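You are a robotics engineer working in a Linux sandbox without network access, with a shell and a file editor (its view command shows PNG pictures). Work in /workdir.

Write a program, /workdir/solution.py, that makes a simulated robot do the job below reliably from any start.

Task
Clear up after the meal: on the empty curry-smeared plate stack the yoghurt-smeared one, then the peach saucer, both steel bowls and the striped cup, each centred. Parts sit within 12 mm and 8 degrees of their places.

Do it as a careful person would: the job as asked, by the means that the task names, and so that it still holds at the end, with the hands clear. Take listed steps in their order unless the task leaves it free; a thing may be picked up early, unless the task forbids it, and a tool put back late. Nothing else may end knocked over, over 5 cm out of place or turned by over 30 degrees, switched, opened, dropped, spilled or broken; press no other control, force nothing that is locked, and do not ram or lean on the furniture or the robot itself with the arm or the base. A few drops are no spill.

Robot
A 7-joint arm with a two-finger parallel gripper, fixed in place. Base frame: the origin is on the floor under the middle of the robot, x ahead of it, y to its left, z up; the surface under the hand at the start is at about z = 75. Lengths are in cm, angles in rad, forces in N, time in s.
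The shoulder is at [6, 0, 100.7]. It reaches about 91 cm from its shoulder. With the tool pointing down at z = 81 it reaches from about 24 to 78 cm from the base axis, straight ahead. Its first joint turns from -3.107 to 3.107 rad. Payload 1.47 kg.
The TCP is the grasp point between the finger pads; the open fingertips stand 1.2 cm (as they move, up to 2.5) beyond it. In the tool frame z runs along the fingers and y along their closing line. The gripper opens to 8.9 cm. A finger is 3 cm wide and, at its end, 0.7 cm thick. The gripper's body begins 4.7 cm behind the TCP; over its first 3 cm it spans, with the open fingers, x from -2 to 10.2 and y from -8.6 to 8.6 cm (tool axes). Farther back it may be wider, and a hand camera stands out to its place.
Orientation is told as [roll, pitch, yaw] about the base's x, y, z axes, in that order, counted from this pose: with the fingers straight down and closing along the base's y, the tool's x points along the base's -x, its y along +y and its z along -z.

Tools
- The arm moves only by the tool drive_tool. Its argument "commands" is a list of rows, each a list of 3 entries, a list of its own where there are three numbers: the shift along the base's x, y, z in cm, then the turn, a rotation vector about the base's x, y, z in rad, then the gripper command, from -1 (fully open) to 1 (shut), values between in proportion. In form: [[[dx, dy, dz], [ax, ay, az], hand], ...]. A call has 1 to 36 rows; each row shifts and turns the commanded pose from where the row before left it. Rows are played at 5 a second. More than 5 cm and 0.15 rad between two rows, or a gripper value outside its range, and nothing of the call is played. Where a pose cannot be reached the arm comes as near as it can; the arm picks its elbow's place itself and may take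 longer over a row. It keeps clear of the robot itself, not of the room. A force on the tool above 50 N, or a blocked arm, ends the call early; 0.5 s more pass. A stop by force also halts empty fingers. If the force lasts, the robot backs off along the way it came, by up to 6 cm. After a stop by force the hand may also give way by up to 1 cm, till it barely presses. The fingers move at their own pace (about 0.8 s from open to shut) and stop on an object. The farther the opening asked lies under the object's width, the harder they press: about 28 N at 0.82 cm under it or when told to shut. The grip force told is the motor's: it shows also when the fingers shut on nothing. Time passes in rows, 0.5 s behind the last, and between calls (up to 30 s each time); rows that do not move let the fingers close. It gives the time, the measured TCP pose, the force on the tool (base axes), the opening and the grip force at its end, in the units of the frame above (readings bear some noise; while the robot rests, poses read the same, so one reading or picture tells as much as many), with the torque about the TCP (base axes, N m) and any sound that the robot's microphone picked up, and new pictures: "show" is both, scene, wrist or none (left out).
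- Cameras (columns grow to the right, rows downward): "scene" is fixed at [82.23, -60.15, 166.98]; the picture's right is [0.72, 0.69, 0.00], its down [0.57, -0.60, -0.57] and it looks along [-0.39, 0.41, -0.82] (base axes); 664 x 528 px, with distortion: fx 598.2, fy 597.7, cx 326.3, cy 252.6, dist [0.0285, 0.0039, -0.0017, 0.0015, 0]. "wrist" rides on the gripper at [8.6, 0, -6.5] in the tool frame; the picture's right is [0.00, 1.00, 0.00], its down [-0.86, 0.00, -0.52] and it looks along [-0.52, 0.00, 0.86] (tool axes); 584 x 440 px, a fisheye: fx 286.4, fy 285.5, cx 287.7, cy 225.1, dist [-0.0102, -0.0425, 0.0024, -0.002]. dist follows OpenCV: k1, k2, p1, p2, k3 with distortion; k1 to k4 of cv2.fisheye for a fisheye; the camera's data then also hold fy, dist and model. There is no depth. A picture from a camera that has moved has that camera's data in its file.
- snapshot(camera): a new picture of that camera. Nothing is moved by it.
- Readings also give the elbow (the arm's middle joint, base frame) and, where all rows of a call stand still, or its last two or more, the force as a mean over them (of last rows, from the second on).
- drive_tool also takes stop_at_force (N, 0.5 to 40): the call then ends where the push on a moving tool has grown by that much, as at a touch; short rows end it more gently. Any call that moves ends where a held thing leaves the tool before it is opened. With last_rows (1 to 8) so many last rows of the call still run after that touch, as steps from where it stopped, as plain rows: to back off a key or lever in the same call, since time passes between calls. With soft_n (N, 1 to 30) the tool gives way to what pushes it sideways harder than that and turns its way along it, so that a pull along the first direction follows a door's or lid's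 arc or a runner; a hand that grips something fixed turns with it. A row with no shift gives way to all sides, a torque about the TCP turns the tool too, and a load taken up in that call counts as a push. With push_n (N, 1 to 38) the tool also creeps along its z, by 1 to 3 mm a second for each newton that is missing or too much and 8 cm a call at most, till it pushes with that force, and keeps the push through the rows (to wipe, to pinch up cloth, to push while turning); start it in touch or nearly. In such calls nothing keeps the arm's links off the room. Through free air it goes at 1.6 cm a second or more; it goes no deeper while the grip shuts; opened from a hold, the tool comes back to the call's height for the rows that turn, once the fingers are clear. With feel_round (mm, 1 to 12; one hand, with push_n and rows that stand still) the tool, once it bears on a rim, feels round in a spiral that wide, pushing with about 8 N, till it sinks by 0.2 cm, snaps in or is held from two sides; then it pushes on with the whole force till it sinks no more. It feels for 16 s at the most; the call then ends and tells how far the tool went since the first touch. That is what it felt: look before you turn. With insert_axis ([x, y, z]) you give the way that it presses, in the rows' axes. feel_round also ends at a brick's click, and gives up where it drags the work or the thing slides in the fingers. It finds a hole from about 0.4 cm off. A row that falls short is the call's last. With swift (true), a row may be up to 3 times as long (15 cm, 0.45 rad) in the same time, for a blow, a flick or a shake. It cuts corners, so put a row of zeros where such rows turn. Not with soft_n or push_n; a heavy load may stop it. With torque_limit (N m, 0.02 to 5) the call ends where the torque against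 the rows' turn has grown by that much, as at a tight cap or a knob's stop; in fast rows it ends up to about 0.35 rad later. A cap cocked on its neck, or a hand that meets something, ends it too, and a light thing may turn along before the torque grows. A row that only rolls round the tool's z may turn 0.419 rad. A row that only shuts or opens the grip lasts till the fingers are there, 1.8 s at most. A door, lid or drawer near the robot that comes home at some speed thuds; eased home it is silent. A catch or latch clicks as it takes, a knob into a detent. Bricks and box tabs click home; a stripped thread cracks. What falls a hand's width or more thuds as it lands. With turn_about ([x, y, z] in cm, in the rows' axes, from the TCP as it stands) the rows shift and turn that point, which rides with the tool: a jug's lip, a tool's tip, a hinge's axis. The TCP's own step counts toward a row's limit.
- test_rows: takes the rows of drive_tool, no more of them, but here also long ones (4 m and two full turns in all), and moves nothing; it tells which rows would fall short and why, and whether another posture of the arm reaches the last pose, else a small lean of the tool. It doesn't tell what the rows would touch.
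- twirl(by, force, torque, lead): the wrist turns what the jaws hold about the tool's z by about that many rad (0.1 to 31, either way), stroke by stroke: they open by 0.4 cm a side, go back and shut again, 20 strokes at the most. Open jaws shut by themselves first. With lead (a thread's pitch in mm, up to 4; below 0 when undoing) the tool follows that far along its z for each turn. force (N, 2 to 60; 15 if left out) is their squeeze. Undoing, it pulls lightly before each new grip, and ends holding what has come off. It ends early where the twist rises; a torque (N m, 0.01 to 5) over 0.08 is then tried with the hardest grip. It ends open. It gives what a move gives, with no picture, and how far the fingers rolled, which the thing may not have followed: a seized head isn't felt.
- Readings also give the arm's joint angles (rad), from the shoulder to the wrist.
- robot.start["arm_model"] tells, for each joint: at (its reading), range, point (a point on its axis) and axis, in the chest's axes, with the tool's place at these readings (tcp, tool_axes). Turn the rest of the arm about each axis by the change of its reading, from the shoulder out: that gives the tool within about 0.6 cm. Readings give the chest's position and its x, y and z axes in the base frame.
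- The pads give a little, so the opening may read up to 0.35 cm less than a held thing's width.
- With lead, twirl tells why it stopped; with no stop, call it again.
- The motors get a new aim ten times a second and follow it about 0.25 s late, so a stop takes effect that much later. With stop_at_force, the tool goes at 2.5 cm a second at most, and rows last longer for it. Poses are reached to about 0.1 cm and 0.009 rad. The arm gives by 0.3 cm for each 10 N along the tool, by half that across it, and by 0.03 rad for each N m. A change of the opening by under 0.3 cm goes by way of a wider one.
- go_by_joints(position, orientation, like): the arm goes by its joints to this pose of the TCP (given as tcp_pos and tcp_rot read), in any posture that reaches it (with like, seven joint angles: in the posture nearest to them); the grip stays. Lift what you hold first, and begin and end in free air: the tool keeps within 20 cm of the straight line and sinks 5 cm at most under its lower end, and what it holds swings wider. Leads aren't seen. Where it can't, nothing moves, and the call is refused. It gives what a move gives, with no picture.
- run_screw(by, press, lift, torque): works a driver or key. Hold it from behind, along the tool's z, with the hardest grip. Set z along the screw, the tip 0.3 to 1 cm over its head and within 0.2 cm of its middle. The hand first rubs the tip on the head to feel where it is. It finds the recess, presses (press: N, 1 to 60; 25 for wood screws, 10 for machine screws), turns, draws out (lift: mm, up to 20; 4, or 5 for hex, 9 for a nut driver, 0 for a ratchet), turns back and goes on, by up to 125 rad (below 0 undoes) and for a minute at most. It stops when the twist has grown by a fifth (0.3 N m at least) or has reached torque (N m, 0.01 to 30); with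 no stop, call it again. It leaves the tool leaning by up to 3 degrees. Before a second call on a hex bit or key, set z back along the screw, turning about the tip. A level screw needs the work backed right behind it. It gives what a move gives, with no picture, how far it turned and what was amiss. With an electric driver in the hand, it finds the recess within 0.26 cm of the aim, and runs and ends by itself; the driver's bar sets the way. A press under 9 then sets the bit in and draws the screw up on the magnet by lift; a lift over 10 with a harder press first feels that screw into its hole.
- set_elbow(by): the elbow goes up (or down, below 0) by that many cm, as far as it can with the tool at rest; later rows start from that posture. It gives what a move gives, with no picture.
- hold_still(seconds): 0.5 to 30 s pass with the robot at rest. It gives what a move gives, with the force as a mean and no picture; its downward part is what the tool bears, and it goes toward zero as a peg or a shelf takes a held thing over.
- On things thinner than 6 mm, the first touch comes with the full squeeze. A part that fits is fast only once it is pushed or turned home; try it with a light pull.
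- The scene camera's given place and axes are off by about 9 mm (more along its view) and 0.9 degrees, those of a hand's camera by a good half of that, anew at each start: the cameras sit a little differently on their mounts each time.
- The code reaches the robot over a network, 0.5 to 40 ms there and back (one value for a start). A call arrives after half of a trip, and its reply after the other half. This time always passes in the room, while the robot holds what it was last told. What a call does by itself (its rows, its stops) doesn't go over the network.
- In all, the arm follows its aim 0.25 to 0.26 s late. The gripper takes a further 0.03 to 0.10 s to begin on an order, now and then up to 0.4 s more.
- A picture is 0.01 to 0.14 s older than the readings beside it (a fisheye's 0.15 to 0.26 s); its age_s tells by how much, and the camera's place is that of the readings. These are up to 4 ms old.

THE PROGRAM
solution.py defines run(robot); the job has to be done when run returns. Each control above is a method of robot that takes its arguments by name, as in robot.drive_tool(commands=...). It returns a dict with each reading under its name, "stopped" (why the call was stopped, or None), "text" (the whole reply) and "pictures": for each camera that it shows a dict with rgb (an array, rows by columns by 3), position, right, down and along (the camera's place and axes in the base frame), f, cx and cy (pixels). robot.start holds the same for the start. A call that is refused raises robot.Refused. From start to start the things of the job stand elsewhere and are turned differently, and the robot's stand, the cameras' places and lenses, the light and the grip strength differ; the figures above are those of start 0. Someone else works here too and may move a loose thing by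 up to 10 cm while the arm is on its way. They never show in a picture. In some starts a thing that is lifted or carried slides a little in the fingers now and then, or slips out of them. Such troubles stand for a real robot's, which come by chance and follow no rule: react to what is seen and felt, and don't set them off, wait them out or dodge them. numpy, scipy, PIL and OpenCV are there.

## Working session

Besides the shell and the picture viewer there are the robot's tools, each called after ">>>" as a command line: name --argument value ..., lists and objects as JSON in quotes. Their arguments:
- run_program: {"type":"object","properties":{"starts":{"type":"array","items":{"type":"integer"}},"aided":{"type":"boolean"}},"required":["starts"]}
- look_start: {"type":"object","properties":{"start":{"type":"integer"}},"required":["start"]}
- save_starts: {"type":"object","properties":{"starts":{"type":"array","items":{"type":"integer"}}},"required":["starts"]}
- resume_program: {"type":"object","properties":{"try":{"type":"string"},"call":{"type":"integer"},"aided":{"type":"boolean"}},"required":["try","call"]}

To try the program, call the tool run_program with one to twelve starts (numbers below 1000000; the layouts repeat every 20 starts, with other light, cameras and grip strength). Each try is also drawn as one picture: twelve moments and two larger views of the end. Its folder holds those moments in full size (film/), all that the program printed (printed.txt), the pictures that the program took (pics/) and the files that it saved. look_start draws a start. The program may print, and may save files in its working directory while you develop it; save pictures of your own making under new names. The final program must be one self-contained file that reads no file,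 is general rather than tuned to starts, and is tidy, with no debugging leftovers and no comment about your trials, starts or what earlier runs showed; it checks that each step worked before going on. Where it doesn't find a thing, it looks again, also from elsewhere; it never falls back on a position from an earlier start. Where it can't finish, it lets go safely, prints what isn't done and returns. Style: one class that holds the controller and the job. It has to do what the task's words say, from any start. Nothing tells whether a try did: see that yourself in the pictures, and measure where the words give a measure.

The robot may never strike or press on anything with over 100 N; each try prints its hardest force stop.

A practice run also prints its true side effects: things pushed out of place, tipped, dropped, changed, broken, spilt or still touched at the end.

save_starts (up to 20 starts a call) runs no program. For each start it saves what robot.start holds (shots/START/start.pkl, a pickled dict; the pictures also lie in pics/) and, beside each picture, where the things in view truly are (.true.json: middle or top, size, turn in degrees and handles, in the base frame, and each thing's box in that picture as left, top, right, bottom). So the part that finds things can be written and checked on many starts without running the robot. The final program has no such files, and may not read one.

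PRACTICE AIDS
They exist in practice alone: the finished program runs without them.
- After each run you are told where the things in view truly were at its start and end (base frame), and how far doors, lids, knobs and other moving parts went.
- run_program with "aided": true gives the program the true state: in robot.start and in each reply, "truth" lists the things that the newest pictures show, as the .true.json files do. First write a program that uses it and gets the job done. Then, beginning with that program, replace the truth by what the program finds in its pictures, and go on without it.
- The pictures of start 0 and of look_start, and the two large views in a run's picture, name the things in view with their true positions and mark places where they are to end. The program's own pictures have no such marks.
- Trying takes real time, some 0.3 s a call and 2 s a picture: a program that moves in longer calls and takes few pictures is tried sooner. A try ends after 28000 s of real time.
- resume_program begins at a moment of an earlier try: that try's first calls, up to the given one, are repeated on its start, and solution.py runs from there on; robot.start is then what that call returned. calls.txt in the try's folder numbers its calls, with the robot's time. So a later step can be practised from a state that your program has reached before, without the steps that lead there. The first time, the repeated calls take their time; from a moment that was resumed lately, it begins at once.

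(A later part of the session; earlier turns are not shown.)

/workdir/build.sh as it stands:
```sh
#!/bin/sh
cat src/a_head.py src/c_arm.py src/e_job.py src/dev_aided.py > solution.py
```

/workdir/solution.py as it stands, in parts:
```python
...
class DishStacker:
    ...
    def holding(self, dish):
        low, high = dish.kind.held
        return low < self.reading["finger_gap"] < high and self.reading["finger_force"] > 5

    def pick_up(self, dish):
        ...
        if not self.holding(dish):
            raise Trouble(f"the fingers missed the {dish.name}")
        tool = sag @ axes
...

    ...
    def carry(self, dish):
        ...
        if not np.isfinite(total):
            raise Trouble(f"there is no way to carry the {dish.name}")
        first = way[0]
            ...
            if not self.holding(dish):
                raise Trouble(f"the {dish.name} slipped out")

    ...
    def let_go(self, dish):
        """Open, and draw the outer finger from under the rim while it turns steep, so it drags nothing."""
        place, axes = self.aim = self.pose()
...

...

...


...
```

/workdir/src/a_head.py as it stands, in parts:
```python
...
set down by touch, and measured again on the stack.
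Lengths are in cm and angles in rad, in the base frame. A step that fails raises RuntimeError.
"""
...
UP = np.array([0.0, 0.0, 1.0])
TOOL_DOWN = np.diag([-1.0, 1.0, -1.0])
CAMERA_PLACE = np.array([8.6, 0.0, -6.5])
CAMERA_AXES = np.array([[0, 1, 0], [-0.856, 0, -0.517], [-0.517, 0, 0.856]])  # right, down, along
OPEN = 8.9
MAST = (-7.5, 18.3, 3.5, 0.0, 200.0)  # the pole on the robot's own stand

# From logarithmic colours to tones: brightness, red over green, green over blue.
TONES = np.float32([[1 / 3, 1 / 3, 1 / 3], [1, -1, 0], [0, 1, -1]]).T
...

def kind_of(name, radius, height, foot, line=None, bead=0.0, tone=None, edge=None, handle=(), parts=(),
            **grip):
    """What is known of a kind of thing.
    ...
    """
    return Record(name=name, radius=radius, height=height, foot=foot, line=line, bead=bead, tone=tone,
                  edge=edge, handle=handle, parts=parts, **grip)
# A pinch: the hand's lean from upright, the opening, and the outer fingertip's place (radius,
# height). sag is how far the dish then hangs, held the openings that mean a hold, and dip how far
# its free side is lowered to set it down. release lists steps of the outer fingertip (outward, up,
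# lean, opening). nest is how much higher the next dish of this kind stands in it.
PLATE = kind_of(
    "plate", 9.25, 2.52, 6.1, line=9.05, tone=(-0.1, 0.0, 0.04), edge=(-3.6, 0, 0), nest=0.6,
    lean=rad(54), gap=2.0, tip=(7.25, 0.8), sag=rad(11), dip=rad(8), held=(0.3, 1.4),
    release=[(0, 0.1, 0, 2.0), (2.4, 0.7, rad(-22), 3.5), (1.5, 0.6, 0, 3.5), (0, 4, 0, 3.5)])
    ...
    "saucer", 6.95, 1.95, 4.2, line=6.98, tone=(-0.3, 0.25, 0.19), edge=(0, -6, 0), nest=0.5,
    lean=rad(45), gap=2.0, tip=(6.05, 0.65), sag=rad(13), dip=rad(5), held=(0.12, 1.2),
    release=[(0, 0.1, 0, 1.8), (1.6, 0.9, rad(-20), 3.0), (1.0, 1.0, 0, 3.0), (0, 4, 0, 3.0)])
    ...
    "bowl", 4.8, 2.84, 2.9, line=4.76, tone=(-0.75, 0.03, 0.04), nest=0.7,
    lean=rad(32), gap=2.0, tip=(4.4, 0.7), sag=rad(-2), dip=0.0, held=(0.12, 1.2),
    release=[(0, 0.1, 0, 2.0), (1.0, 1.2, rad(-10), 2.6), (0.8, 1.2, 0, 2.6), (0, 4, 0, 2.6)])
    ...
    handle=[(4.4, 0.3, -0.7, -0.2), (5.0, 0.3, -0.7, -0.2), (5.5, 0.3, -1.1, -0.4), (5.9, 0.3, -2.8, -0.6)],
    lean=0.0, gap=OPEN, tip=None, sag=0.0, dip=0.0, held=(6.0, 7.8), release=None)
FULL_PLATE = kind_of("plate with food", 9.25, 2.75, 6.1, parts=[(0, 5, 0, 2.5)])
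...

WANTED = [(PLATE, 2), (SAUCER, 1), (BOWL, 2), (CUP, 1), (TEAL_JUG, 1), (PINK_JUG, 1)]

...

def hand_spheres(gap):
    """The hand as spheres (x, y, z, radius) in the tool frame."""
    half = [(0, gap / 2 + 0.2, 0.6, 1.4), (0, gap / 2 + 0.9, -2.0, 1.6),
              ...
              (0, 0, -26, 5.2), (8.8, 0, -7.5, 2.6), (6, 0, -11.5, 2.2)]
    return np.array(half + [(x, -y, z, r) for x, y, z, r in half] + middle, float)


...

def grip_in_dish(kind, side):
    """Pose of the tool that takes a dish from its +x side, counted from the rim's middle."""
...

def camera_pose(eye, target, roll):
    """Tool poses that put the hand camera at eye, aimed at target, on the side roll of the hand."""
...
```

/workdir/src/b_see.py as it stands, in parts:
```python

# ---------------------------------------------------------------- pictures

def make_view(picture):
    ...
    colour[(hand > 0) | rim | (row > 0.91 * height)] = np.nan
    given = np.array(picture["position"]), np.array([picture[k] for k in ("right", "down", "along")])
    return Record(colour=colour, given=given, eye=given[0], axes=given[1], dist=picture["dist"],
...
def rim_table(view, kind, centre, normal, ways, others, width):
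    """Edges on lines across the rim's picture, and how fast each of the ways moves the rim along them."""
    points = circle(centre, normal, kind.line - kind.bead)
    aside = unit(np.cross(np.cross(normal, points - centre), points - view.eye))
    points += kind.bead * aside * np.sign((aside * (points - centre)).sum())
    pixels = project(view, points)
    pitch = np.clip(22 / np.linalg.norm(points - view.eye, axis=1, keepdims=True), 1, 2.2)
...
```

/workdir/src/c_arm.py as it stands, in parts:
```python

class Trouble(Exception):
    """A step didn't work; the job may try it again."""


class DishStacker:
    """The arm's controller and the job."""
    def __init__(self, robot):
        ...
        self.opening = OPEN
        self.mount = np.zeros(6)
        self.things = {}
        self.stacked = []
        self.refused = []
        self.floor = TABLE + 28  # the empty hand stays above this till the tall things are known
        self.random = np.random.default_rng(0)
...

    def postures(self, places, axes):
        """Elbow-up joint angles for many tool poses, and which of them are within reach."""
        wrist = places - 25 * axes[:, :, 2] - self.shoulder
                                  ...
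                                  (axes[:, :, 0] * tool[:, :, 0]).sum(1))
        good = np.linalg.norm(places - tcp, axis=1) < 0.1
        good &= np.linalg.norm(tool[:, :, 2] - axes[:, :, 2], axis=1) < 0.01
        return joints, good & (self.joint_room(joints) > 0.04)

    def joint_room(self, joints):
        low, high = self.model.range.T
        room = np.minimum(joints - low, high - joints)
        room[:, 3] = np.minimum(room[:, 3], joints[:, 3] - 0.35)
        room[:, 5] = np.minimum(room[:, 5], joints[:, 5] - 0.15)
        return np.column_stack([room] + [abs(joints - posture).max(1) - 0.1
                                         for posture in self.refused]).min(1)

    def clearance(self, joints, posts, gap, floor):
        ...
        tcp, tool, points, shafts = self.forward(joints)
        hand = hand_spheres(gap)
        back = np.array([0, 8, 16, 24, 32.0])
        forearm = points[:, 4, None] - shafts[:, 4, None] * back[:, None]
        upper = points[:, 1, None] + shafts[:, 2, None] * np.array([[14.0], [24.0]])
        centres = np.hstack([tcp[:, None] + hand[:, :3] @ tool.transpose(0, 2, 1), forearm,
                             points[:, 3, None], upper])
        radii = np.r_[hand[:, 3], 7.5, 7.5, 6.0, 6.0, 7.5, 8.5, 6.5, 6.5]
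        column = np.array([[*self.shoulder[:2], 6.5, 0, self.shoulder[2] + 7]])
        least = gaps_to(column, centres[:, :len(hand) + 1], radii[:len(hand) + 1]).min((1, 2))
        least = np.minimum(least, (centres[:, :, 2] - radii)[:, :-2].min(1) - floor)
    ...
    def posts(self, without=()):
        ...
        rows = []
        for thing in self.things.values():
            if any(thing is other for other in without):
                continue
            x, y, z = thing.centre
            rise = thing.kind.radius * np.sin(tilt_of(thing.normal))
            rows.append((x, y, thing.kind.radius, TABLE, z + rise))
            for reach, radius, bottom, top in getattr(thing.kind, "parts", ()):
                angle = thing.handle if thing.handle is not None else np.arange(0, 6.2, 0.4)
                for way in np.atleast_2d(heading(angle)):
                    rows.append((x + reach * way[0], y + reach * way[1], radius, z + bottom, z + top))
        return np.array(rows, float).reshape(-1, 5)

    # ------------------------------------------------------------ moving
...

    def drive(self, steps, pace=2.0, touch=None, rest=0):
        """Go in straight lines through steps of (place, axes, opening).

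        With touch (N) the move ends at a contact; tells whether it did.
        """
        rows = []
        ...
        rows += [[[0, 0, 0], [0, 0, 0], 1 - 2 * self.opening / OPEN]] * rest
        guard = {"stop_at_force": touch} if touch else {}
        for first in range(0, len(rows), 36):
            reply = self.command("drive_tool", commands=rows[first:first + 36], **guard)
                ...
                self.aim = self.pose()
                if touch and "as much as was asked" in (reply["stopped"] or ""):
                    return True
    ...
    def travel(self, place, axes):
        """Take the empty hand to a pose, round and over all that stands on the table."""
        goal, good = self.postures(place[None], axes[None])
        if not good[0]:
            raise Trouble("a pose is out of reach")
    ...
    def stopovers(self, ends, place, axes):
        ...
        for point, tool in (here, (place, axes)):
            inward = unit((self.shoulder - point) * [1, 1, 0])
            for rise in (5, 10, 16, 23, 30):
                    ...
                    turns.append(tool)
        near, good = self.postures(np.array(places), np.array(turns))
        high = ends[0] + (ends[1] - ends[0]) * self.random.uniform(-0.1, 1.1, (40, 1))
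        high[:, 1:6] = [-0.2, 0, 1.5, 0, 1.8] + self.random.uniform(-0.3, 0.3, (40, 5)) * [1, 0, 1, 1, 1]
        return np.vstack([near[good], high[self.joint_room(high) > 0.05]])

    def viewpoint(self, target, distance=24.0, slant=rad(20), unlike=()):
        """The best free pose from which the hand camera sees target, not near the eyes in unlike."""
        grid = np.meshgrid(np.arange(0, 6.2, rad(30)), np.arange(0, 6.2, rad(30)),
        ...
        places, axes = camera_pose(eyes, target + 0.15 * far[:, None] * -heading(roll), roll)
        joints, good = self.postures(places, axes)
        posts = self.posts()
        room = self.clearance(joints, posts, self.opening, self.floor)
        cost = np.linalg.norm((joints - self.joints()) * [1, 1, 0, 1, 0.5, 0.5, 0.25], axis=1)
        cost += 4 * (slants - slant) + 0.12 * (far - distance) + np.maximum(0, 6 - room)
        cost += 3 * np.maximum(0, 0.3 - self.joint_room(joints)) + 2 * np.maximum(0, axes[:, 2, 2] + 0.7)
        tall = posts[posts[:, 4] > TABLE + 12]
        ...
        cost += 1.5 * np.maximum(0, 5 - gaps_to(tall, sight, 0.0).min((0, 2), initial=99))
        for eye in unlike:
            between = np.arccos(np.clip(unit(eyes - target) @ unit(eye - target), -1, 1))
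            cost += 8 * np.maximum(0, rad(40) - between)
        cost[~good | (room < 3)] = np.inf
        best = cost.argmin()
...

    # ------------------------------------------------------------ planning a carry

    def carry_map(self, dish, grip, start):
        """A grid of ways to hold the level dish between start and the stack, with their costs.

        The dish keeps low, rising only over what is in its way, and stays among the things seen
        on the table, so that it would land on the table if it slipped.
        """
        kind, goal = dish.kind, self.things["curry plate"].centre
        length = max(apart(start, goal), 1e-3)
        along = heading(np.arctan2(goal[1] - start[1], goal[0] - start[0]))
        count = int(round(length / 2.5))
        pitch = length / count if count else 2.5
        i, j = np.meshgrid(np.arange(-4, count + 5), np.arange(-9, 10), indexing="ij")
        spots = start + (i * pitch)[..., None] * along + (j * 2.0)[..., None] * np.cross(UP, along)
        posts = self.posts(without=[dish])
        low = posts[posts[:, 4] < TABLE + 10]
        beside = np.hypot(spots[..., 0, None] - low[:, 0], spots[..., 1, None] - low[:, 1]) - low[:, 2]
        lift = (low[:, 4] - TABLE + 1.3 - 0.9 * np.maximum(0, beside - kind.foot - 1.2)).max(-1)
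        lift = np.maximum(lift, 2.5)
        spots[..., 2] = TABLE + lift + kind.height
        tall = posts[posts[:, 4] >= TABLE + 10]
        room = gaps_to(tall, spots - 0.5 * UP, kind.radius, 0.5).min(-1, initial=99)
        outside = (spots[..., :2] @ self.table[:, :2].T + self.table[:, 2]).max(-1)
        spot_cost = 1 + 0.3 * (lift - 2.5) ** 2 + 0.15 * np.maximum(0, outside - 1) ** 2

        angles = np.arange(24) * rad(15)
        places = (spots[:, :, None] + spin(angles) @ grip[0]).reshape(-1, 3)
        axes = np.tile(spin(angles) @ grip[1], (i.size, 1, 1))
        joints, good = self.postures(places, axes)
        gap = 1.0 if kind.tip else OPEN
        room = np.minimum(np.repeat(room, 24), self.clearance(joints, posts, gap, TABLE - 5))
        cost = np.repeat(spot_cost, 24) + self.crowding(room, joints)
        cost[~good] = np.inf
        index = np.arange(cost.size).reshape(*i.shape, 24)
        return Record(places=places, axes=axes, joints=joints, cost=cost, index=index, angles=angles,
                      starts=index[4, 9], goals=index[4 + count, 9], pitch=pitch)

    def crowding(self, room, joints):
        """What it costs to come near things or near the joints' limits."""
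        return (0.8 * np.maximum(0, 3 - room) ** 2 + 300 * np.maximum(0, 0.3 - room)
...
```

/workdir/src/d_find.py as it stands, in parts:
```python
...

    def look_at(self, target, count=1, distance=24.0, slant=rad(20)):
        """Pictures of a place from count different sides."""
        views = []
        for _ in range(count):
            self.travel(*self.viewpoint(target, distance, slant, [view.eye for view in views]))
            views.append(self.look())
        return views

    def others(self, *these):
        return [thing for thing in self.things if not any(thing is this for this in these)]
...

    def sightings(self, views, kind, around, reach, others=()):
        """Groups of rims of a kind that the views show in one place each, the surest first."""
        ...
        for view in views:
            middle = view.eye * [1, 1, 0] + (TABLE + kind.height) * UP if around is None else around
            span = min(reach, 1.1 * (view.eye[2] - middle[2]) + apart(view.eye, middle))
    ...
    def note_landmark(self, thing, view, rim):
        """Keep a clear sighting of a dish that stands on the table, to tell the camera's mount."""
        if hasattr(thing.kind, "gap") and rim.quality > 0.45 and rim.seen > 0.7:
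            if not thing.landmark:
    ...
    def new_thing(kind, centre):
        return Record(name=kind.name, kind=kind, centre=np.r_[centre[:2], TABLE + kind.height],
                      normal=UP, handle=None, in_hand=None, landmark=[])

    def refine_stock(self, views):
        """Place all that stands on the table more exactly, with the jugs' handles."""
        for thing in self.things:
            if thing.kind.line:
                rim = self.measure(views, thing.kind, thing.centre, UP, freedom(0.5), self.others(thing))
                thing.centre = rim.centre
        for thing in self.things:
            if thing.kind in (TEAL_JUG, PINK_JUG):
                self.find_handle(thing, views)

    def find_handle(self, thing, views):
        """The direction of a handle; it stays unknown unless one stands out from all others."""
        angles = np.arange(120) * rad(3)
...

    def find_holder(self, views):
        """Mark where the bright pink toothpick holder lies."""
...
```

```bash
cd /workdir && python3 - <<'E'
s=open('src/b_see.py').read()
s=s.replace('''    points = circle(centre, normal, kind.line - kind.bead)
    aside = unit(np.cross(np.cross(normal, points - centre), points - view.eye))
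    points += kind.bead * aside * np.sign((aside * (points - centre)).sum())
''','''    points = circle(centre, normal, kind.line)
''')
open('src/b_see.py','w').write(s)
s=open('src/a_head.py').read()
s=s.replace("line=None, bead=0.0, tone=None, edge=None, handle=(), parts=(),\n            **grip):","line=None, tone=None, edge=None, handle=(), parts=(), **grip):")
s=s.replace("line=line, bead=bead, tone=tone,","line=line, tone=tone,")
open('src/a_head.py','w').write(s)
E
cat > t16.py <<'E'
from dv import *
D=pickle.load(open('cal.pkl','rb')); ims=[]
FOOT={'yoghurt plate':.6,'peach saucer':1.05,'steel bowl 1':1.55,'steel bowl 2':2.25,'striped cup':2.65}
for run in RUNS:
    V=load(run); d=stacker(); d.mount,d.white=D[run]; setmount(V,d.mount); print(run); T=alltruth(V); jugs=[t for t in T if t.kind.height>20]
    for n in FOOT:
        C=[v for v in V if v.tag=='check '+n][-2:]
        if not C: continue
        k=KIND[n.rstrip(' 12')]; tr={}
        cu=[u for v in V if v.tag in('check '+n,'check yoghurt plate') for u in v.truth if u.name=='curry plate'] or [u for u in T if u.name=='curry plate']; cu=cu[-1]
        us=[u for v in C for u in v.truth if u.name==n.rstrip(' 12') and apart(u.centre,cu.centre)<5]
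        if not us: continue
        u=max(us,key=lambda u:u.centre[2]); g=cu.centre*[1,1,0]+(75+FOOT[n]+k.height)*UP
        f=d.measure(C,k,g,UP,freedom(.6,.3,rad(4)),jugs); e=f.centre-(f.normal-UP)*HALF[k.name]-u.centre; f.kind=k
        s=f'  {n:14s} true off {apart(u.centre,cu.centre):.2f} foot {u.centre[2]-75-k.height:.2f} tilt {u.tilt} | err {apart(e,0*e):.2f} z{e[2]:+.2f} tilt {np.degrees(tilt_of(f.normal)):.1f} s{f.score:.2f} q{f.quality:.2f}'
        if k is not PLATE:
            y=[u for v in C for u in v.truth if u.name=='yoghurt plate'][0]
            h=d.measure(C,PLATE,cu.centre+.6*UP,UP,freedom(.6,.1),jugs+[f]); s+=f' | plate err {apart(h.centre,y.centre):.2f} rel {apart(h.centre-y.centre,e):.2f} s{h.score:.2f} q{h.quality:.2f}'
        else:
            h=d.measure(C,PLATE,cu.centre,UP,freedom(.3,.05),jugs+[f]); s+=f' | curry err {apart(h.centre,cu.centre):.2f} s{h.score:.2f} seen{h.seen:.2f}'
        print(s)
        if n in('steel bowl 2','yoghurt plate') and run[-1] in '026': ims+=[cv2.resize(draw(v,[(k,f)])[30:330,140:440],None,fx=1.6,fy=1.6) for v in C]
mont(ims,4)
E
python3 t16.py
```

```text
runs/009_start0
  yoghurt plate  true off 0.10 foot 0.52 tilt 0 | err 0.19 z+0.02 tilt 0.9 s0.70 q0.70 | curry err 0.00 s0.00 seen0.00
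  peach saucer   true off 0.41 foot 1.00 tilt 0 | err 0.14 z-0.00 tilt 0.6 s0.74 q0.74 | plate err 0.20 rel 0.11 s0.84 q0.83
  steel bowl 1   true off 0.14 foot 1.60 tilt 0 | err 0.13 z+0.06 tilt 0.4 s0.92 q0.92 | plate err 0.13 rel 0.03 s0.77 q0.75
  steel bowl 2   true off 0.20 foot 2.50 tilt 7 | err 0.17 z-0.01 tilt 6.7 s0.82 q0.82 | plate err 0.14 rel 0.10 s0.82 q0.82
  striped cup    true off 0.38 foot 2.81 tilt 6 | err 0.10 z+0.01 tilt 5.2 s0.97 q0.96 | plate err 0.12 rel 0.02 s0.78 q0.74
runs/009_start12
  yoghurt plate  true off 0.00 foot 0.52 tilt 0 | err 0.11 z-0.03 tilt 0.3 s0.77 q0.77 | curry err 0.00 s0.00 seen0.00
  peach saucer   true off 0.22 foot 1.00 tilt 0 | err 0.04 z-0.01 tilt 0.3 s0.89 q0.89 | plate err 0.04 rel 0.01 s0.73 q0.68
  steel bowl 1   true off 0.14 foot 1.50 tilt 0 | err 0.13 z-0.06 tilt 1.0 s0.90 q0.90 | plate err 0.17 rel 0.04 s0.79 q0.74
  steel bowl 2   true off 0.00 foot 2.20 tilt 0 | err 0.11 z-0.05 tilt 2.3 s0.73 q0.73 | plate err 0.18 rel 0.10 s0.73 q0.71
  striped cup    true off 0.16 foot 2.51 tilt 0 | err 0.12 z+0.01 tilt 0.9 s0.87 q0.87 | plate err 0.11 rel 0.08 s0.76 q0.63
runs/009_start16
  yoghurt plate  true off 0.14 foot 0.71 tilt 1 | err 0.10 z+0.05 tilt 0.8 s0.78 q0.78 | curry err 0.00 s0.00 seen0.00
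  peach saucer   true off 0.45 foot 1.21 tilt 1 | err 0.18 z-0.04 tilt 0.3 s0.89 q0.89 | plate err 0.09 rel 0.10 s0.75 q0.73
  steel bowl 1   true off 0.20 foot 1.70 tilt 1 | err 0.18 z-0.02 tilt 2.7 s0.90 q0.90 | plate err 0.16 rel 0.03 s0.68 q0.66
  steel bowl 2   true off 0.67 foot 2.40 tilt 1 | err 0.09 z-0.02 tilt 6.3 s0.69 q0.68 | plate err 0.10 rel 0.07 s0.71 q0.70
  striped cup    true off 0.08 foot 2.81 tilt 1 | err 0.28 z-0.15 tilt 2.0 s0.94 q0.93 | plate err 0.21 rel 0.07 s0.75 q0.61
runs/009_start3
  yoghurt plate  true off 0.00 foot 0.52 tilt 0 | err 0.07 z+0.07 tilt 0.7 s0.73 q0.73 | curry err 0.00 s0.00 seen0.00
  peach saucer   true off 0.28 foot 1.00 tilt 0 | err 0.16 z+0.02 tilt 0.2 s0.92 q0.92 | plate err 0.09 rel 0.07 s0.74 q0.71
  steel bowl 1   true off 0.00 foot 1.50 tilt 0 | err 0.16 z+0.08 tilt 1.7 s0.90 q0.90 | plate err 0.12 rel 0.10 s0.61 q0.55
  steel bowl 2   true off 0.20 foot 2.50 tilt 7 | err 0.16 z+0.01 tilt 4.8 s0.71 q0.71 | plate err 0.18 rel 0.31 s0.47 q0.40
  striped cup    true off 0.35 foot 2.61 tilt 0 | err 0.28 z+0.02 tilt 2.2 s0.86 q0.85 | plate err 0.22 rel 0.15 s0.70 q0.55
runs/009_start5
  yoghurt plate  true off 0.14 foot 0.71 tilt 2 | err 0.11 z-0.03 tilt 1.3 s0.81 q0.80 | curry err 0.00 s0.00 seen0.00
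  peach saucer   true off 0.30 foot 1.21 tilt 1 | err 0.15 z+0.03 tilt 0.6 s0.92 q0.92 | plate err 0.15 rel 0.09 s0.77 q0.72
  steel bowl 1   true off 0.10 foot 1.70 tilt 1 | err 0.16 z+0.06 tilt 0.7 s0.91 q0.91 | plate err 0.15 rel 0.04 s0.76 q0.70
  steel bowl 2   true off 0.61 foot 2.40 tilt 1 | err 0.13 z+0.06 tilt 1.0 s0.80 q0.80 | plate err 0.16 rel 0.09 s0.78 q0.76
runs/009_start9
  yoghurt plate  true off 0.10 foot 0.62 tilt 1 | err 0.11 z+0.14 tilt 0.9 s0.63 q0.62 | curry err 0.00 s0.00 seen0.00
  peach saucer   true off 0.40 foot 1.11 tilt 1 | err 0.20 z+0.11 tilt 0.9 s0.89 q0.89 | plate err 0.14 rel 0.11 s0.67 q0.60
  steel bowl 1   true off 0.22 foot 1.60 tilt 1 | err 0.19 z+0.23 tilt 3.8 s0.86 q0.86 | plate err 0.16 rel 0.07 s0.61 q0.56
  striped cup    true off 0.09 foot 2.01 tilt 1 | err 0.25 z+0.12 tilt 2.2 s0.80 q0.79 | plate err 0.18 rel 0.08 s0.49 q0.33
```

View /workdir/v/s.png

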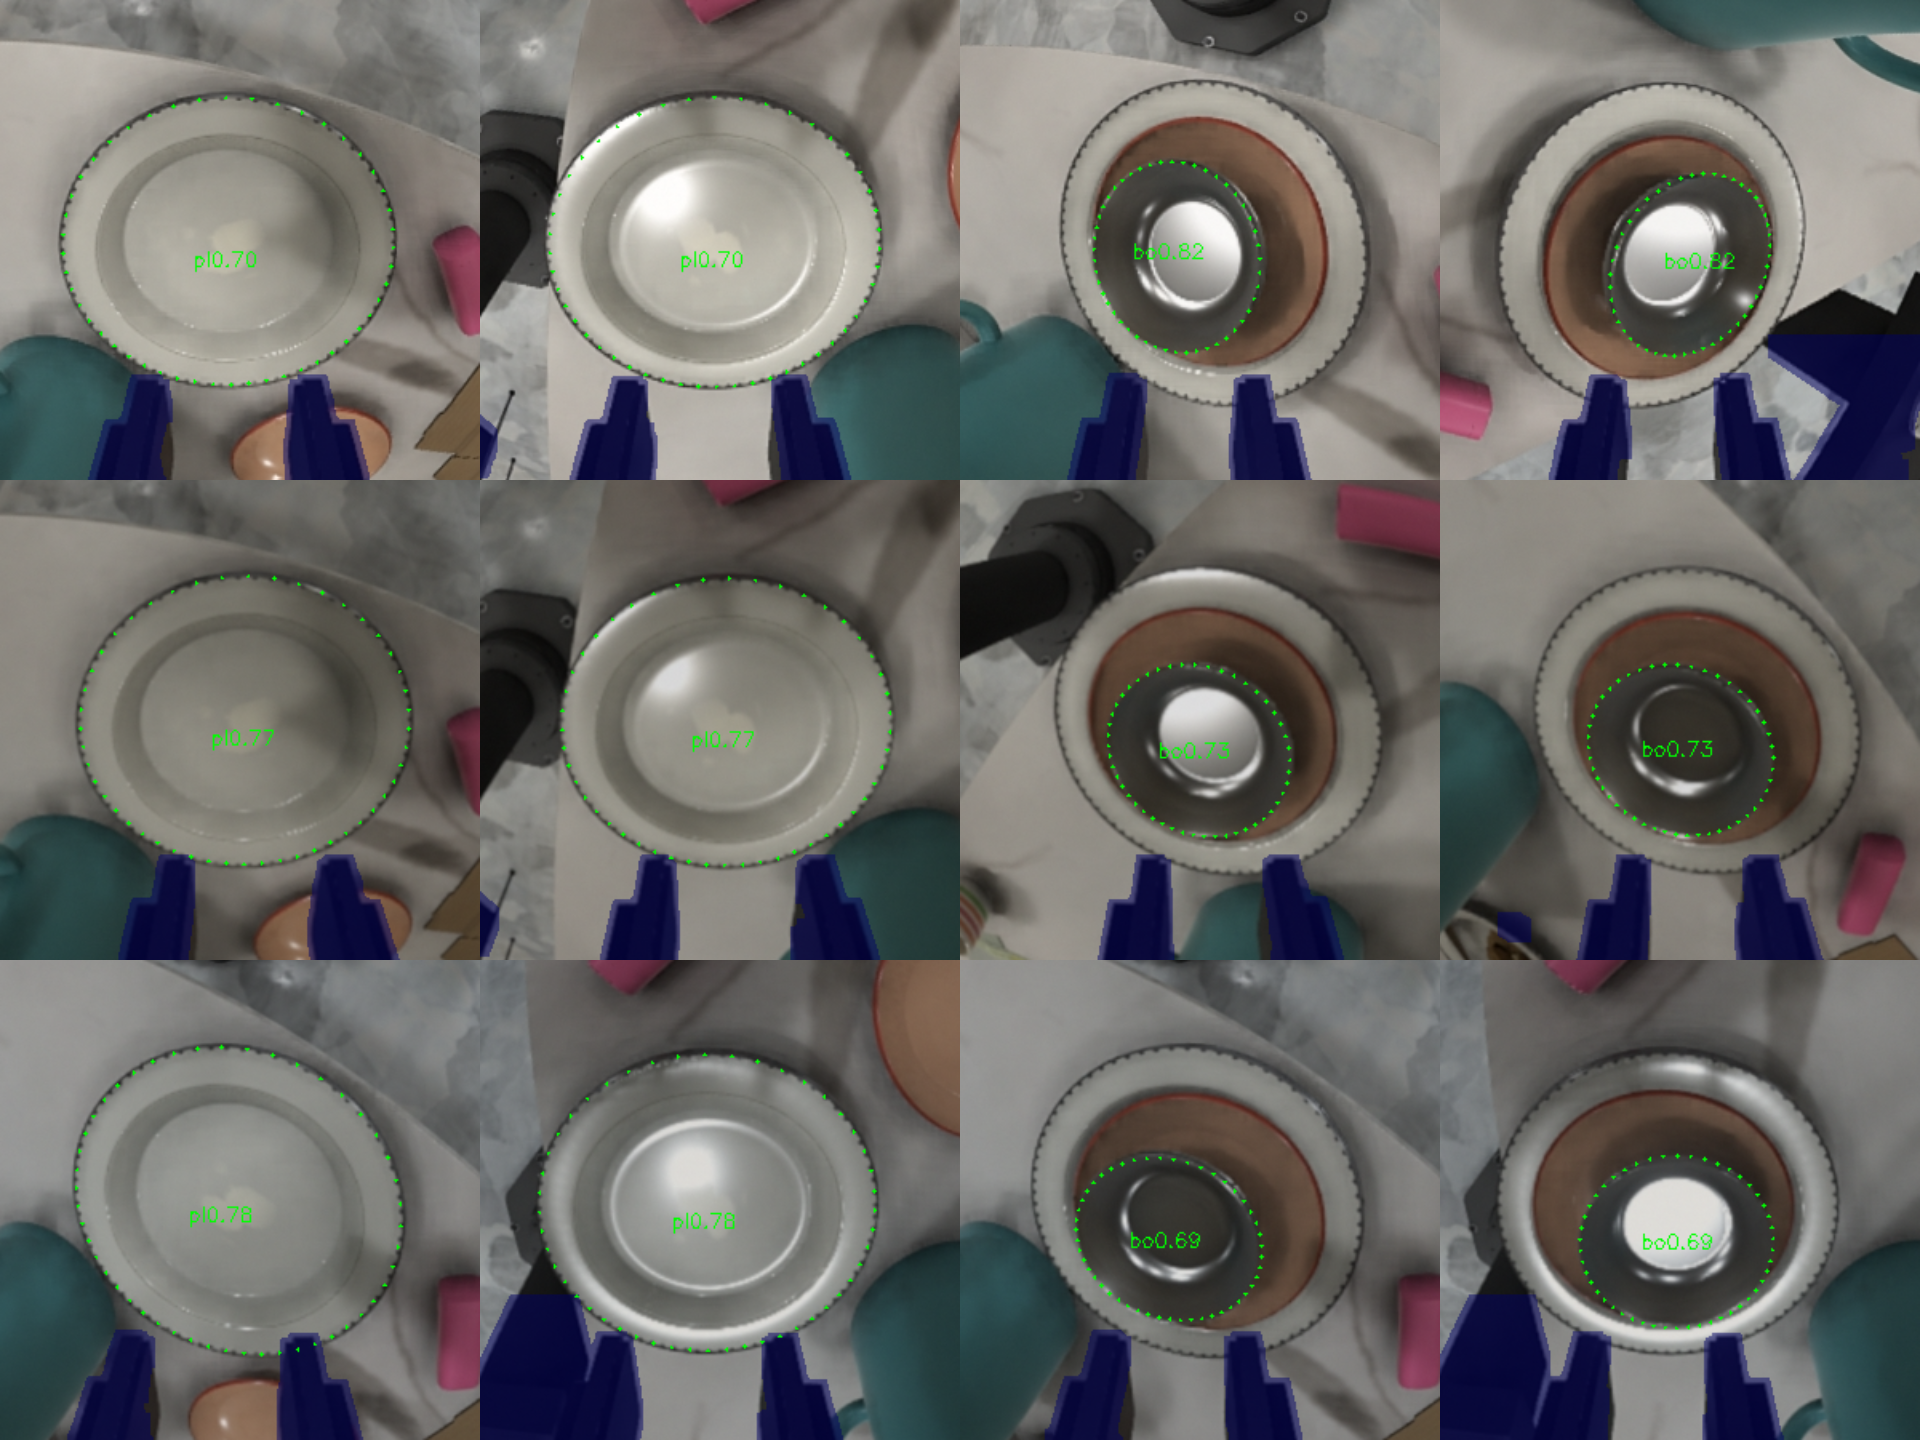

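```bash
cd /workdir && cp -r src src_old && python3 - <<'E'
s=open('src/c_arm.py').read()
head=s[:s.index('    # ------------------------------------------------------------ planning a carry')]
head=head.replace('''class Trouble(Exception):
    """A step didn't work; the job may try it again."""


''','''
''').replace('Trouble','RuntimeError')
head=head.replace('''        self.mount = np.zeros(6)
        self.things = {}
        self.stacked = []
        self.refused = []
''','''        self.mount = np.zeros(6)  # how the hand camera sits off its given pose
        self.white = np.zeros(3)  # the tone of white in this light
        self.views, self.landmarks = [], []
        self.things, self.dishes = [], []  # all on the table; the stack's dishes, lowest first
        self.outline = None  # the edges of the area that the things stand in
        self.refused = []  # postures that the robot wouldn't take
''')
head=head.replace('''    def postures(self, places, axes):
        """Elbow-up joint angles for many tool poses, and which of them are within reach."""''','''    def postures(self, places, axes, by_rows=False):
        """Elbow-up joint angles for many tool poses, and the room to their limits (below 0: none).

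        A move by rows may also pass through a straight wrist, as the elbow then swings aside.
        """''')
head=head.replace('''        good = np.linalg.norm(places - tcp, axis=1) < 0.1
        good &= np.linalg.norm(tool[:, :, 2] - axes[:, :, 2], axis=1) < 0.01
        return joints, good & (self.joint_room(joints) > 0.04)

    def joint_room(self, joints):
        low, high = self.model.range.T
        room = np.minimum(joints - low, high - joints)
        room[:, 3] = np.minimum(room[:, 3], joints[:, 3] - 0.35)
        room[:, 5] = np.minimum(room[:, 5], joints[:, 5] - 0.15)
        return np.column_stack([room] + [abs(joints - posture).max(1) - 0.1
                                         for posture in self.refused]).min(1)
''','''        miss = np.linalg.norm(np.hstack([(places - tcp) / 10, tool[:, :, 2] - axes[:, :, 2]]), axis=1)
        allowed = np.where(by_rows & (abs(joints[:, 5]) < 0.4), 0.15, 0.01)
        return joints, np.where(miss < allowed, self.joint_room(joints, by_rows), -1.0)

    def joint_room(self, joints, by_rows=False):
        low, high = self.model.range.T
        room = np.minimum(joints - low, high - joints) - 0.04
        room[:, 3] = np.minimum(room[:, 3], joints[:, 3] - 0.4)
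        if by_rows:
            room[:, 4] = room[:, 6] = 2.6 - np.arccos(np.cos(joints[:, 4] + joints[:, 6]))
            return room.min(1)
        room[:, 5] = np.minimum(room[:, 5], joints[:, 5] - 0.2)
        return np.column_stack([room] + [abs(joints - posture).max(1) - 0.15
                                         for posture in self.refused]).min(1)
''')
head=head.replace('''        hand = hand_spheres(gap)
        back''','''        hand, radii = hand_spheres(tcp, tool, gap)
        back''').replace('''        centres = np.hstack([tcp[:, None] + hand[:, :3] @ tool.transpose(0, 2, 1), forearm,
                             points[:, 3, None], upper])
        radii = np.r_[hand[:, 3], 7.5, 7.5, 6.0, 6.0, 7.5, 8.5, 6.5, 6.5]
''','''        centres = np.hstack([hand, forearm, points[:, 3, None], upper])
        radii = np.r_[radii, 7.5, 7.5, 6.0, 6.0, 7.5, 8.5, 6.5, 6.5]
''').replace("centres[:, :len(hand) + 1], radii[:len(hand) + 1]","centres[:, :-7], radii[:-7]")
head=head.replace('''        for thing in self.things.values():
            if any(thing is other for other in without):
                continue
            x, y, z = thing.centre
            rise = thing.kind.radius * np.sin(tilt_of(thing.normal))
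            rows.append((x, y, thing.kind.radius, TABLE, z + rise))
            for reach, radius, bottom, top in getattr(thing.kind, "parts", ()):
                angle = thing.handle if thing.handle is not None else np.arange(0, 6.2, 0.4)
                for way in np.atleast_2d(heading(angle)):
                    rows.append((x + reach * way[0], y + reach * way[1], radius, z + bottom, z + top))
        return np.array(rows, float).reshape(-1, 5)
''','''        for thing in self.things:
            if any(thing is other for other in without):
                continue
            kind, (x, y, z) = thing.kind, thing.centre
            rows.append((x, y, kind.radius, TABLE, z + kind.radius * np.sin(tilt_of(thing.normal))))
            for reach, radius, bottom, top in [*kind.handle, *kind.parts]:
                rows += [(x + reach * way[0], y + reach * way[1], radius, z + bottom, z + top)
                         for way in heading(thing.handles)]
        return np.unique(np.reshape(rows, (-1, 5)), axis=0)
''')
head=head.replace('''    def drive(self, steps, pace=2.0, touch=None, rest=0):
        """Go in straight lines through steps of (place, axes, opening).

        With touch (N) the move ends at a contact; tells whether it did.
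        """''','''    def drive(self, steps, pace=2.0, rest=0, **guard):
        """Go in straight lines through steps of (place, axes, opening), pace cm a row.

        Tells whether the move ended at a touch that was asked for with stop_at_force.
        """''').replace('''        guard = {"stop_at_force": touch} if touch else {}
''','').replace('if touch and "as much','if "as much')
head=head.replace('''        goal, good = self.postures(place[None], axes[None])
        if not good[0]:''','''        goal, spare = self.postures(place[None], axes[None])
        if spare[0] < 0:''').replace('''        near, good = self.postures(np.array(places), np.array(turns))''','''        near, spare = self.postures(np.array(places), np.array(turns))''').replace("np.vstack([near[good], high[self.joint_room(high) > 0.05]])","np.vstack([near[spare > 0], high[self.joint_room(high) > 0]])")
head=head.replace('''        """The best free pose from which the hand camera sees target, not near the eyes in unlike."""''','''        """The best free pose from which the hand camera sees target otherwise than the views in unlike."""''')
head=head.replace('''        joints, good = self.postures(places, axes)
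        posts = self.posts()
        room = self.clearance(joints, posts, self.opening, self.floor)
        cost = np.linalg.norm''','''        joints, spare = self.postures(places, axes)
        posts = self.posts()
        room = self.clearance(joints, posts, self.opening, self.floor)
        cost = np.linalg.norm''').replace("3 * np.maximum(0, 0.3 - self.joint_room(joints))","3 * np.maximum(0, 0.3 - spare)")
head=head.replace('''        for eye in unlike:
            between = np.arccos(np.clip(unit(eyes - target) @ unit(eye - target), -1, 1))
            cost += 8 * np.maximum(0, rad(40) - between)
        cost[~good | (room < 3)] = np.inf''','''        for view in unlike:
            between = np.arccos(np.clip(unit(eyes - target) @ unit(view.eye - target), -1, 1))
            cost += 8 * np.maximum(0, rad(45) - between) + 0.8 * axes[:, :, 1] @ view.axes[0]
        cost[(spare < 0) | (room < 3)] = np.inf''').replace("def viewpoint(self, target, distance=24.0, slant=rad(20), unlike=()):","def viewpoint(self, target, distance, slant, unlike):")
plan='''    # ------------------------------------------------------------ planning a carry

    def carry_map(self, dish, grip, goal):
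        """A grid of ways to hold the level dish between its place and goal, with their costs.

        The dish keeps low, rising only over what is in its way, and stays among the things seen
        on the table, so that it would land on the table if it slipped.
        """
        kind, start = dish.kind, dish.centre
        along = heading(np.arctan2(goal[1] - start[1], goal[0] - start[0]))
        count = round(apart(start, goal) / 2.5)
        pitch = apart(start, goal) / count if count else 2.5
        i, j, k = np.meshgrid(np.arange(-4, count + 5), np.arange(-9, 10), np.arange(len(HEADINGS)),
                              indexing="ij")
        spots = (start * LEVEL + (TABLE + kind.height) * UP
                 + np.outer(i * pitch, along) + np.outer(j * 2.0, np.cross(UP, along)))
        turns = spin(HEADINGS)[k.ravel()]
        places, axes = spots + turns @ grip[0], turns @ grip[1]
        gap = 1.0 if kind.tip else OPEN

        posts = self.posts(without=[dish])
        low, tall = posts[posts[:, 4] < TABLE + 12], posts[posts[:, 4] >= TABLE + 12]
        hand, radii = hand_spheres(places, axes, gap)
        lift = np.minimum(3.3, 2.4 + 0.15 * np.linalg.norm((spots - dish.origin) * LEVEL, axis=1))
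        lift = np.maximum(lift, lift_over(low, spots - kind.height * UP, kind.foot))
        for n, radius in enumerate(radii):
            lift = np.maximum(lift, lift_over(low, hand[:, n] - radius * UP, 0.6 * radius))
        spots, places = (part + np.outer(lift, UP) for part in (spots, places))

        joints, spare = self.postures(places, axes, by_rows=True)
        width = max([kind.radius] + [part[0] for part in kind.handle])
        room = np.minimum(gaps_to(tall, spots - 0.5 * UP, width, 0.5).min(-1, initial=99),
                          self.clearance(joints, tall, gap, TABLE - 5))
        outside = (spots[:, :2] @ self.outline[:, :2].T + self.outline[:, 2]).max(-1)
        cost = 1 + 0.3 * (lift - 2.4) ** 2 + 0.15 * np.maximum(0, outside - 1) ** 2 + crowding(room, spare)
        index = np.arange(cost.size).reshape(i.shape)
        return Record(places=places, axes=axes, room=room, cost=cost, index=index, pitch=pitch,
                      starts=index[4, 9], goals=index[4 + count, 9])

    def pose_costs(self, poses, posts, by_rows=False):
        """For each heading, the cost of the worst of some (places, axes, opening) poses."""
        worst = 0.0
        for places, axes, gap in poses:
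            joints, spare = self.postures(places, axes, by_rows)
            hand, radii = hand_spheres(places, axes, gap)
            spare[(hand[:, :, 2] - radii).min(1) < TABLE] = -1
            worst = np.maximum(worst, crowding(self.clearance(joints, posts, gap, TABLE - 5), spare))
        return 10 * worst

    def set_down_costs(self, dish, grip, seat):
        """The cost of setting the dish on seat and letting go, for each heading."""
        kind, turns = dish.kind, spin(HEADINGS)
        places, axes = set_down_pose(kind, (turns @ grip[0], turns @ grip[1]), seat)
        poses = [(places + 0.5 * UP, axes, kind.gap), (places + 8 * UP, axes, kind.gap)]
        if kind.release:
            out = unit(turns @ grip[0] * LEVEL)
            lean = sum(step[2] for step in kind.release)
            poses.append((places + 2.5 * out + 3 * UP, turn(lean * np.cross(UP, out)) @ axes, 3.5))
        under = [other for other in self.dishes[:dish.rank] if apart(other.centre, seat) < 3]
        return self.pose_costs(poses, self.posts(without=[dish, *under]), by_rows=True)

    def seat(self, dish):
        """Where the middle of a dish's foot belongs in the stack."""
        under = self.dishes[dish.rank - 1]
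        step = under.kind.nest if under.kind is dish.kind else DISH_FLOOR
        return self.dishes[0].centre * LEVEL + (under.centre[2] - under.kind.height + step) * UP

    def choose_grip(self, dish):
        """The pose from which the dish is best taken, given the way to the stack and the room there."""
        kind, seat = dish.kind, self.seat(dish)
        turns = upright_to(dish.normal) @ spin(HEADINGS)
        posts = self.posts(without=[dish])
        choices = []
        for side in (1, -1) if kind.tip else (1,):
            place, axes = grip_in_dish(kind, side)
            places, tools = dish.centre + turns @ place, turns @ axes
            back = places - APPROACH * tools[:, :, 2]
            costs = self.pose_costs([(places, tools, kind.gap), (back, tools, kind.gap),
                                     (back + HOVER * UP, tools, kind.gap)], posts)
            for failed in dish.failed:
                costs += 2000 * np.maximum(0, np.cos(HEADINGS - failed) - 0.7)
            if kind.handle:
                across = abs(np.cos(HEADINGS[:, None] - dish.handles)).max(1)
                costs += np.where(across < 0.75, 100 * across ** 2, np.inf)
            tool = turn([0, kind.sag, 0]) @ axes
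            grip = -tool @ hanging(kind, side)[0], tool
            total, way = cheapest_way(self.carry_map(dish, grip, seat), costs,
                                      self.set_down_costs(dish, grip, seat))
            choices.append((total, HEADINGS[way[0] % len(HEADINGS)], side))
        total, angle, side = min(choices)
        if not np.isfinite(total):
            raise RuntimeError(f"there is no room to take the {dish.name}")
        return angle, side
'''
open('src/c_arm.py','w').write(head+plan)

s=open('src/a_head.py').read()
s=s.replace('''TOOL_DOWN = np.diag''','''LEVEL = np.array([1.0, 1.0, 0.0])
HEADINGS = np.arange(24) * rad(15)
TOOL_DOWN = np.diag''').replace('''OPEN = 8.9
''','''OPEN = 8.9
APPROACH, HOVER = 3.5, 7.0  # the last way to a grip along the fingers, and the descent before it
DISH_FLOOR = 0.45
''')
s=s.replace('''def hand_spheres(gap):
    """The hand as spheres (x, y, z, radius) in the tool frame."""''','''def hand_spheres(places, axes, gap):
    """The hand as spheres: their middles for many tool poses, and their radii."""''').replace('''    return np.array(half + [(x, -y, z, r) for x, y, z, r in half] + middle, float)
''','''    spheres = np.array(half + [(x, -y, z, r) for x, y, z, r in half] + middle)
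    return places[:, None] + spheres[:, :3] @ axes.transpose(0, 2, 1), spheres[:, 3]
''')
s=s.replace('''def grip_in_dish(kind, side):''','''def lift_over(posts, bottoms, radius):
    """How far level discs must rise to pass over upright cylinders, with a ramp round each."""
    side = np.hypot(bottoms[:, 0, None] - posts[:, 0], bottoms[:, 1, None] - posts[:, 1]) - posts[:, 2]
    ramp = 0.9 * np.maximum(0, side - radius - 1.5)
    return (posts[:, 4] + 1.5 - ramp - bottoms[:, 2, None]).max(1, initial=0)


def crowding(room, spare):
    """What it costs to come within room of things, and within spare of a joint's limit."""
    cost = 1.5 * np.maximum(0, 4 - room) ** 2 + 100 * np.maximum(0, 1.2 - room) + 1000 * np.maximum(0, -room)
    return np.where((room > -1) & (spare > 0), cost + 30 * np.maximum(0, 0.3 - spare), np.inf)


def cheapest_way(grid, start_costs, goal_costs):
    """The cost and the nodes of the best way through a carry map."""
    size = grid.cost.size
    tails, heads, weights = [np.full(len(grid.starts), size)], [grid.starts], [start_costs + 1e-6]
    for step in np.array(list(np.ndindex(3, 3, 3))) - 1:
        if step.any():
            tails.append(grid.index[1:-1, 1:-1].ravel())
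            heads.append(np.roll(grid.index, -step, (0, 1, 2))[1:-1, 1:-1].ravel())
            length = np.linalg.norm(step * [grid.pitch, 2.0, 2.0])
            weights.append(length * (grid.cost[tails[-1]] + grid.cost[heads[-1]]) / 2)
    tails, heads, weights = (np.concatenate(part) for part in (tails, heads, weights))
    keep = np.isfinite(weights)
    graph = coo_matrix((weights[keep], (tails[keep], heads[keep])), shape=(size + 1, size + 1))
    total, before = dijkstra(graph.tocsr(), indices=size, return_predecessors=True)
    total = total[grid.goals] + goal_costs
    way = [grid.goals[total.argmin()]]
    while np.isfinite(total.min()) and before[way[0]] != size:
        way.insert(0, before[way[0]])
    return total.min(), way


def grip_in_dish(kind, side):''')
s=s.replace('''def camera_pose(''','''def hanging(kind, side):
    """Middle and normal of a rim in the tool frame, once the fingers have shut and lifted it."""
    place, axes = grip_in_dish(kind, side)
    if kind.tip is None:
        return -axes.T @ place, axes[2]
    pinch = axes.T @ (kind.radius * heading(0) - place) * [1, 0, 1] - kind.draw * UP
    tool = turn([0, kind.sag, 0]) @ axes
    return pinch - kind.radius * tool[0], tool[2]


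def set_down_pose(kind, grip, seat):
    """Tool pose at which a dish, held level by grip, meets seat with the free side of its foot."""
    if not kind.dip:
        return seat + kind.height * UP + grip[0], grip[1]
    out = unit(grip[0] * LEVEL)
    dip = turn(-kind.dip * np.cross(UP, out))
    arm = grip[0] + kind.height * UP + kind.foot * out
    return seat - kind.foot * out + (dip @ arm[..., None])[..., 0], dip @ grip[1]


def camera_pose(''')
s=s.replace('''# height). sag is how far the dish then hangs, held the openings that mean a hold, and dip how far
# its free side is lowered to set it down. release lists steps of the outer fingertip (outward, up,
# lean, opening). nest is how much higher the next dish of this kind stands in it.''','''# height). draw is how far the fingers pull the rim in, sag how far the dish then hangs, held the
# openings that mean a hold, and dip how far its free side is lowered to set it down. release lists
# steps of the outer fingertip (outward, up, lean, opening). nest is how much higher the next dish
# of this kind stands in it.''')
s=s.replace("tip=(7.25, 0.8), sag","tip=(7.25, 0.8), draw=0.6, sag").replace("tip=(6.05, 0.65), sag","tip=(6.05, 0.65), draw=0.3, sag").replace("tip=(4.4, 0.7), sag","tip=(4.4, 0.7), draw=0.0, sag")
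open('src/a_head.py','w').write(s)

s=open('src/d_find.py').read()
a=s.index('    def look_at'); b=s.index('    def sightings')
s=s[:a]+'''    def look_at(self, target, distance=24.0, slant=rad(28)):
        """Two pictures of a place, from different sides."""
        views = []
        for _ in range(2):
            self.travel(*self.viewpoint(target, distance, slant, views))
            views.append(self.look())
        self.views += views
        self.review(views)
        return views

    def others(self, thing):
        """What may hide a thing: all but itself and the dishes that belong under it."""
        return [other for other in self.things if other is not thing and other.rank >= thing.rank]

    def measure(self, views, kind, centre, normal, ways, others=()):
        """A fitted rim, with its quality (0 to 1) by edge and colour; a near hand may shade it."""
        rim = fit_rim(views, kind, centre, normal, ways, others)
        tone = inner_tone(views, kind, rim, (0.7, 0.8, 0.9), others) - self.white
        if np.linalg.norm(views[0].eye - centre) < 22:
            tone[0] += np.clip(kind.tone[0] - tone[0], 0, 0.6)
        rim.quality = rim.score * likeness(tone, np.array(kind.tone)) * min(1.0, rim.seen / 0.3)
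        return rim

'''+s[b:]
s=s.replace('''        if hasattr(thing.kind, "gap") and rim.quality''','''        if thing.kind.name in DISH_NAMES and rim.quality''')
s=s.replace('''        views = []
        for bearing in bearings:''','''        first = len(self.views)
        for bearing in bearings:''').replace('''            views.append(self.look())
        return views

    def take_stock''','''            self.views.append(self.look())
        return self.views[first:]

    def take_stock''')
s=s.replace("[1, 1, 0]","LEVEL")
s=s.replace('''                      normal=UP, handle=None, in_hand=None, landmark=[])''','''                      normal=UP, handles=HEADINGS, rank=np.inf, landmark=[], since=0,
                      origin=None, in_hand=None, failed=[])''')
a=s.index('    def refine_stock'); b=s.index('    def find_holder')
s=s[:a]+'''    def refine_stock(self):
        """Place all that stands on the table more exactly, with its handles."""
        for thing in self.things:
            if thing.kind.line:
                thing.centre = self.measure(self.views[thing.since:], thing.kind, thing.centre, UP,
                                            freedom(0.5), self.others(thing)).centre
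        for thing in self.things:
            if thing.kind.handle:
                self.find_handle(thing)

    def find_handle(self, thing):
        """Keep every direction in which the handle may well point."""
        angles = np.arange(120) * rad(3)
        evidence = sum(handle_evidence(view, thing, self.others(thing), angles)
                       for view in self.views[thing.since:])
        evidence = gaussian_filter1d(evidence, 0.7, mode="wrap")
        peaks = (evidence >= np.roll(evidence, 1)) & (evidence >= np.roll(evidence, -1))
        likely = angles[peaks & (evidence > 0.7 * evidence.max())]
        thing.handles = likely if evidence.max() > 0.1 else HEADINGS

'''+s[b:]+'''
    def find(self, thing, views, ways, reach=14.0):
        """The rim of a thing, at its last place or within reach of it; None if the views don't show it."""
        kind, others = thing.kind, self.others(thing)
        twins = [other.centre for other in self.things if other.kind is kind and other is not thing]

        def fit(centre, normal):
            rim = self.measure(views, kind, centre, normal, ways, others)
            if any(np.linalg.norm((rim.centre - twin) / [2, 2, 0.3]) < 1 for twin in twins):
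                rim.quality = 0.0
            return rim

        best = fit(thing.centre, thing.normal)
        if best.quality < 0.55:
            found = [fit(group[0].centre, UP) for group in self.sightings(views, kind, thing.centre, reach, others)]
            best = max([best, *found], key=lambda rim: rim.quality)
        return best if best.quality > 0.4 else None

    def relocate(self, thing, centre, normal=UP, since=None):
        """Note a thing's place; if it has moved, the views before since no longer show it."""
        if apart(centre, thing.centre) > 1.2:
            thing.landmark, thing.handles = [], HEADINGS
            thing.since = len(self.views) if since is None else since
        thing.centre, thing.normal = centre, normal

    def review(self, views):
        """Let new pictures improve the camera's mount, and follow dishes that were moved on the table."""
        for thing in self.things:
            kind = thing.kind
            if kind.name not in DISH_NAMES or abs(thing.centre[2] - kind.height - TABLE) > 0.01:
                continue
            rims = [self.measure([view], kind, thing.centre, UP, freedom(0.5, 0.5), self.others(thing))
                    for view in views]
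            for view, rim in zip(views, rims):
                if apart(rim.centre, thing.centre) < 1.2:
                    self.note_landmark(thing, view, rim)
            plain = [view for view, rim in zip(views, rims) if rim.seen > 0.7]
            if plain and max(rim.quality for rim in rims) < 0.3:
                rim = self.find(thing, plain, freedom(0.5))
                if rim and rim.quality > 0.6:
                    self.relocate(thing, rim.centre * LEVEL + thing.centre * UP)
        self.calibrate(self.views + views)

    def locate(self, dish):
        """Find a dish wherever it now is, looking from farther off and at last over the whole table."""
        for distance, reach in ((24, 14), (32, 22), (None, 70), (24, 14)):
            first = len(self.views)
            if distance:
                views = self.look_at(dish.centre, distance)
            else:
                views = self.sweep(self.bearing(), 42, 1.4)
            rim = self.find(dish, views, freedom(0.6, 0.5, rad(4)), reach)
            if rim is None:
                continue
            far = apart(rim.centre, dish.centre) > 14
            self.relocate(dish, rim.centre, rim.normal, first)
            if abs(rim.centre[2] - dish.kind.height - TABLE) < 0.3 and tilt_of(rim.normal) < rad(6):
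                level = rim.centre * LEVEL + (TABLE + dish.kind.height) * UP
                dish.centre, dish.normal = fit_rim(views, dish.kind, level, UP, freedom(0.3),
                                                   self.others(dish)).centre, UP
            if distance and not far:
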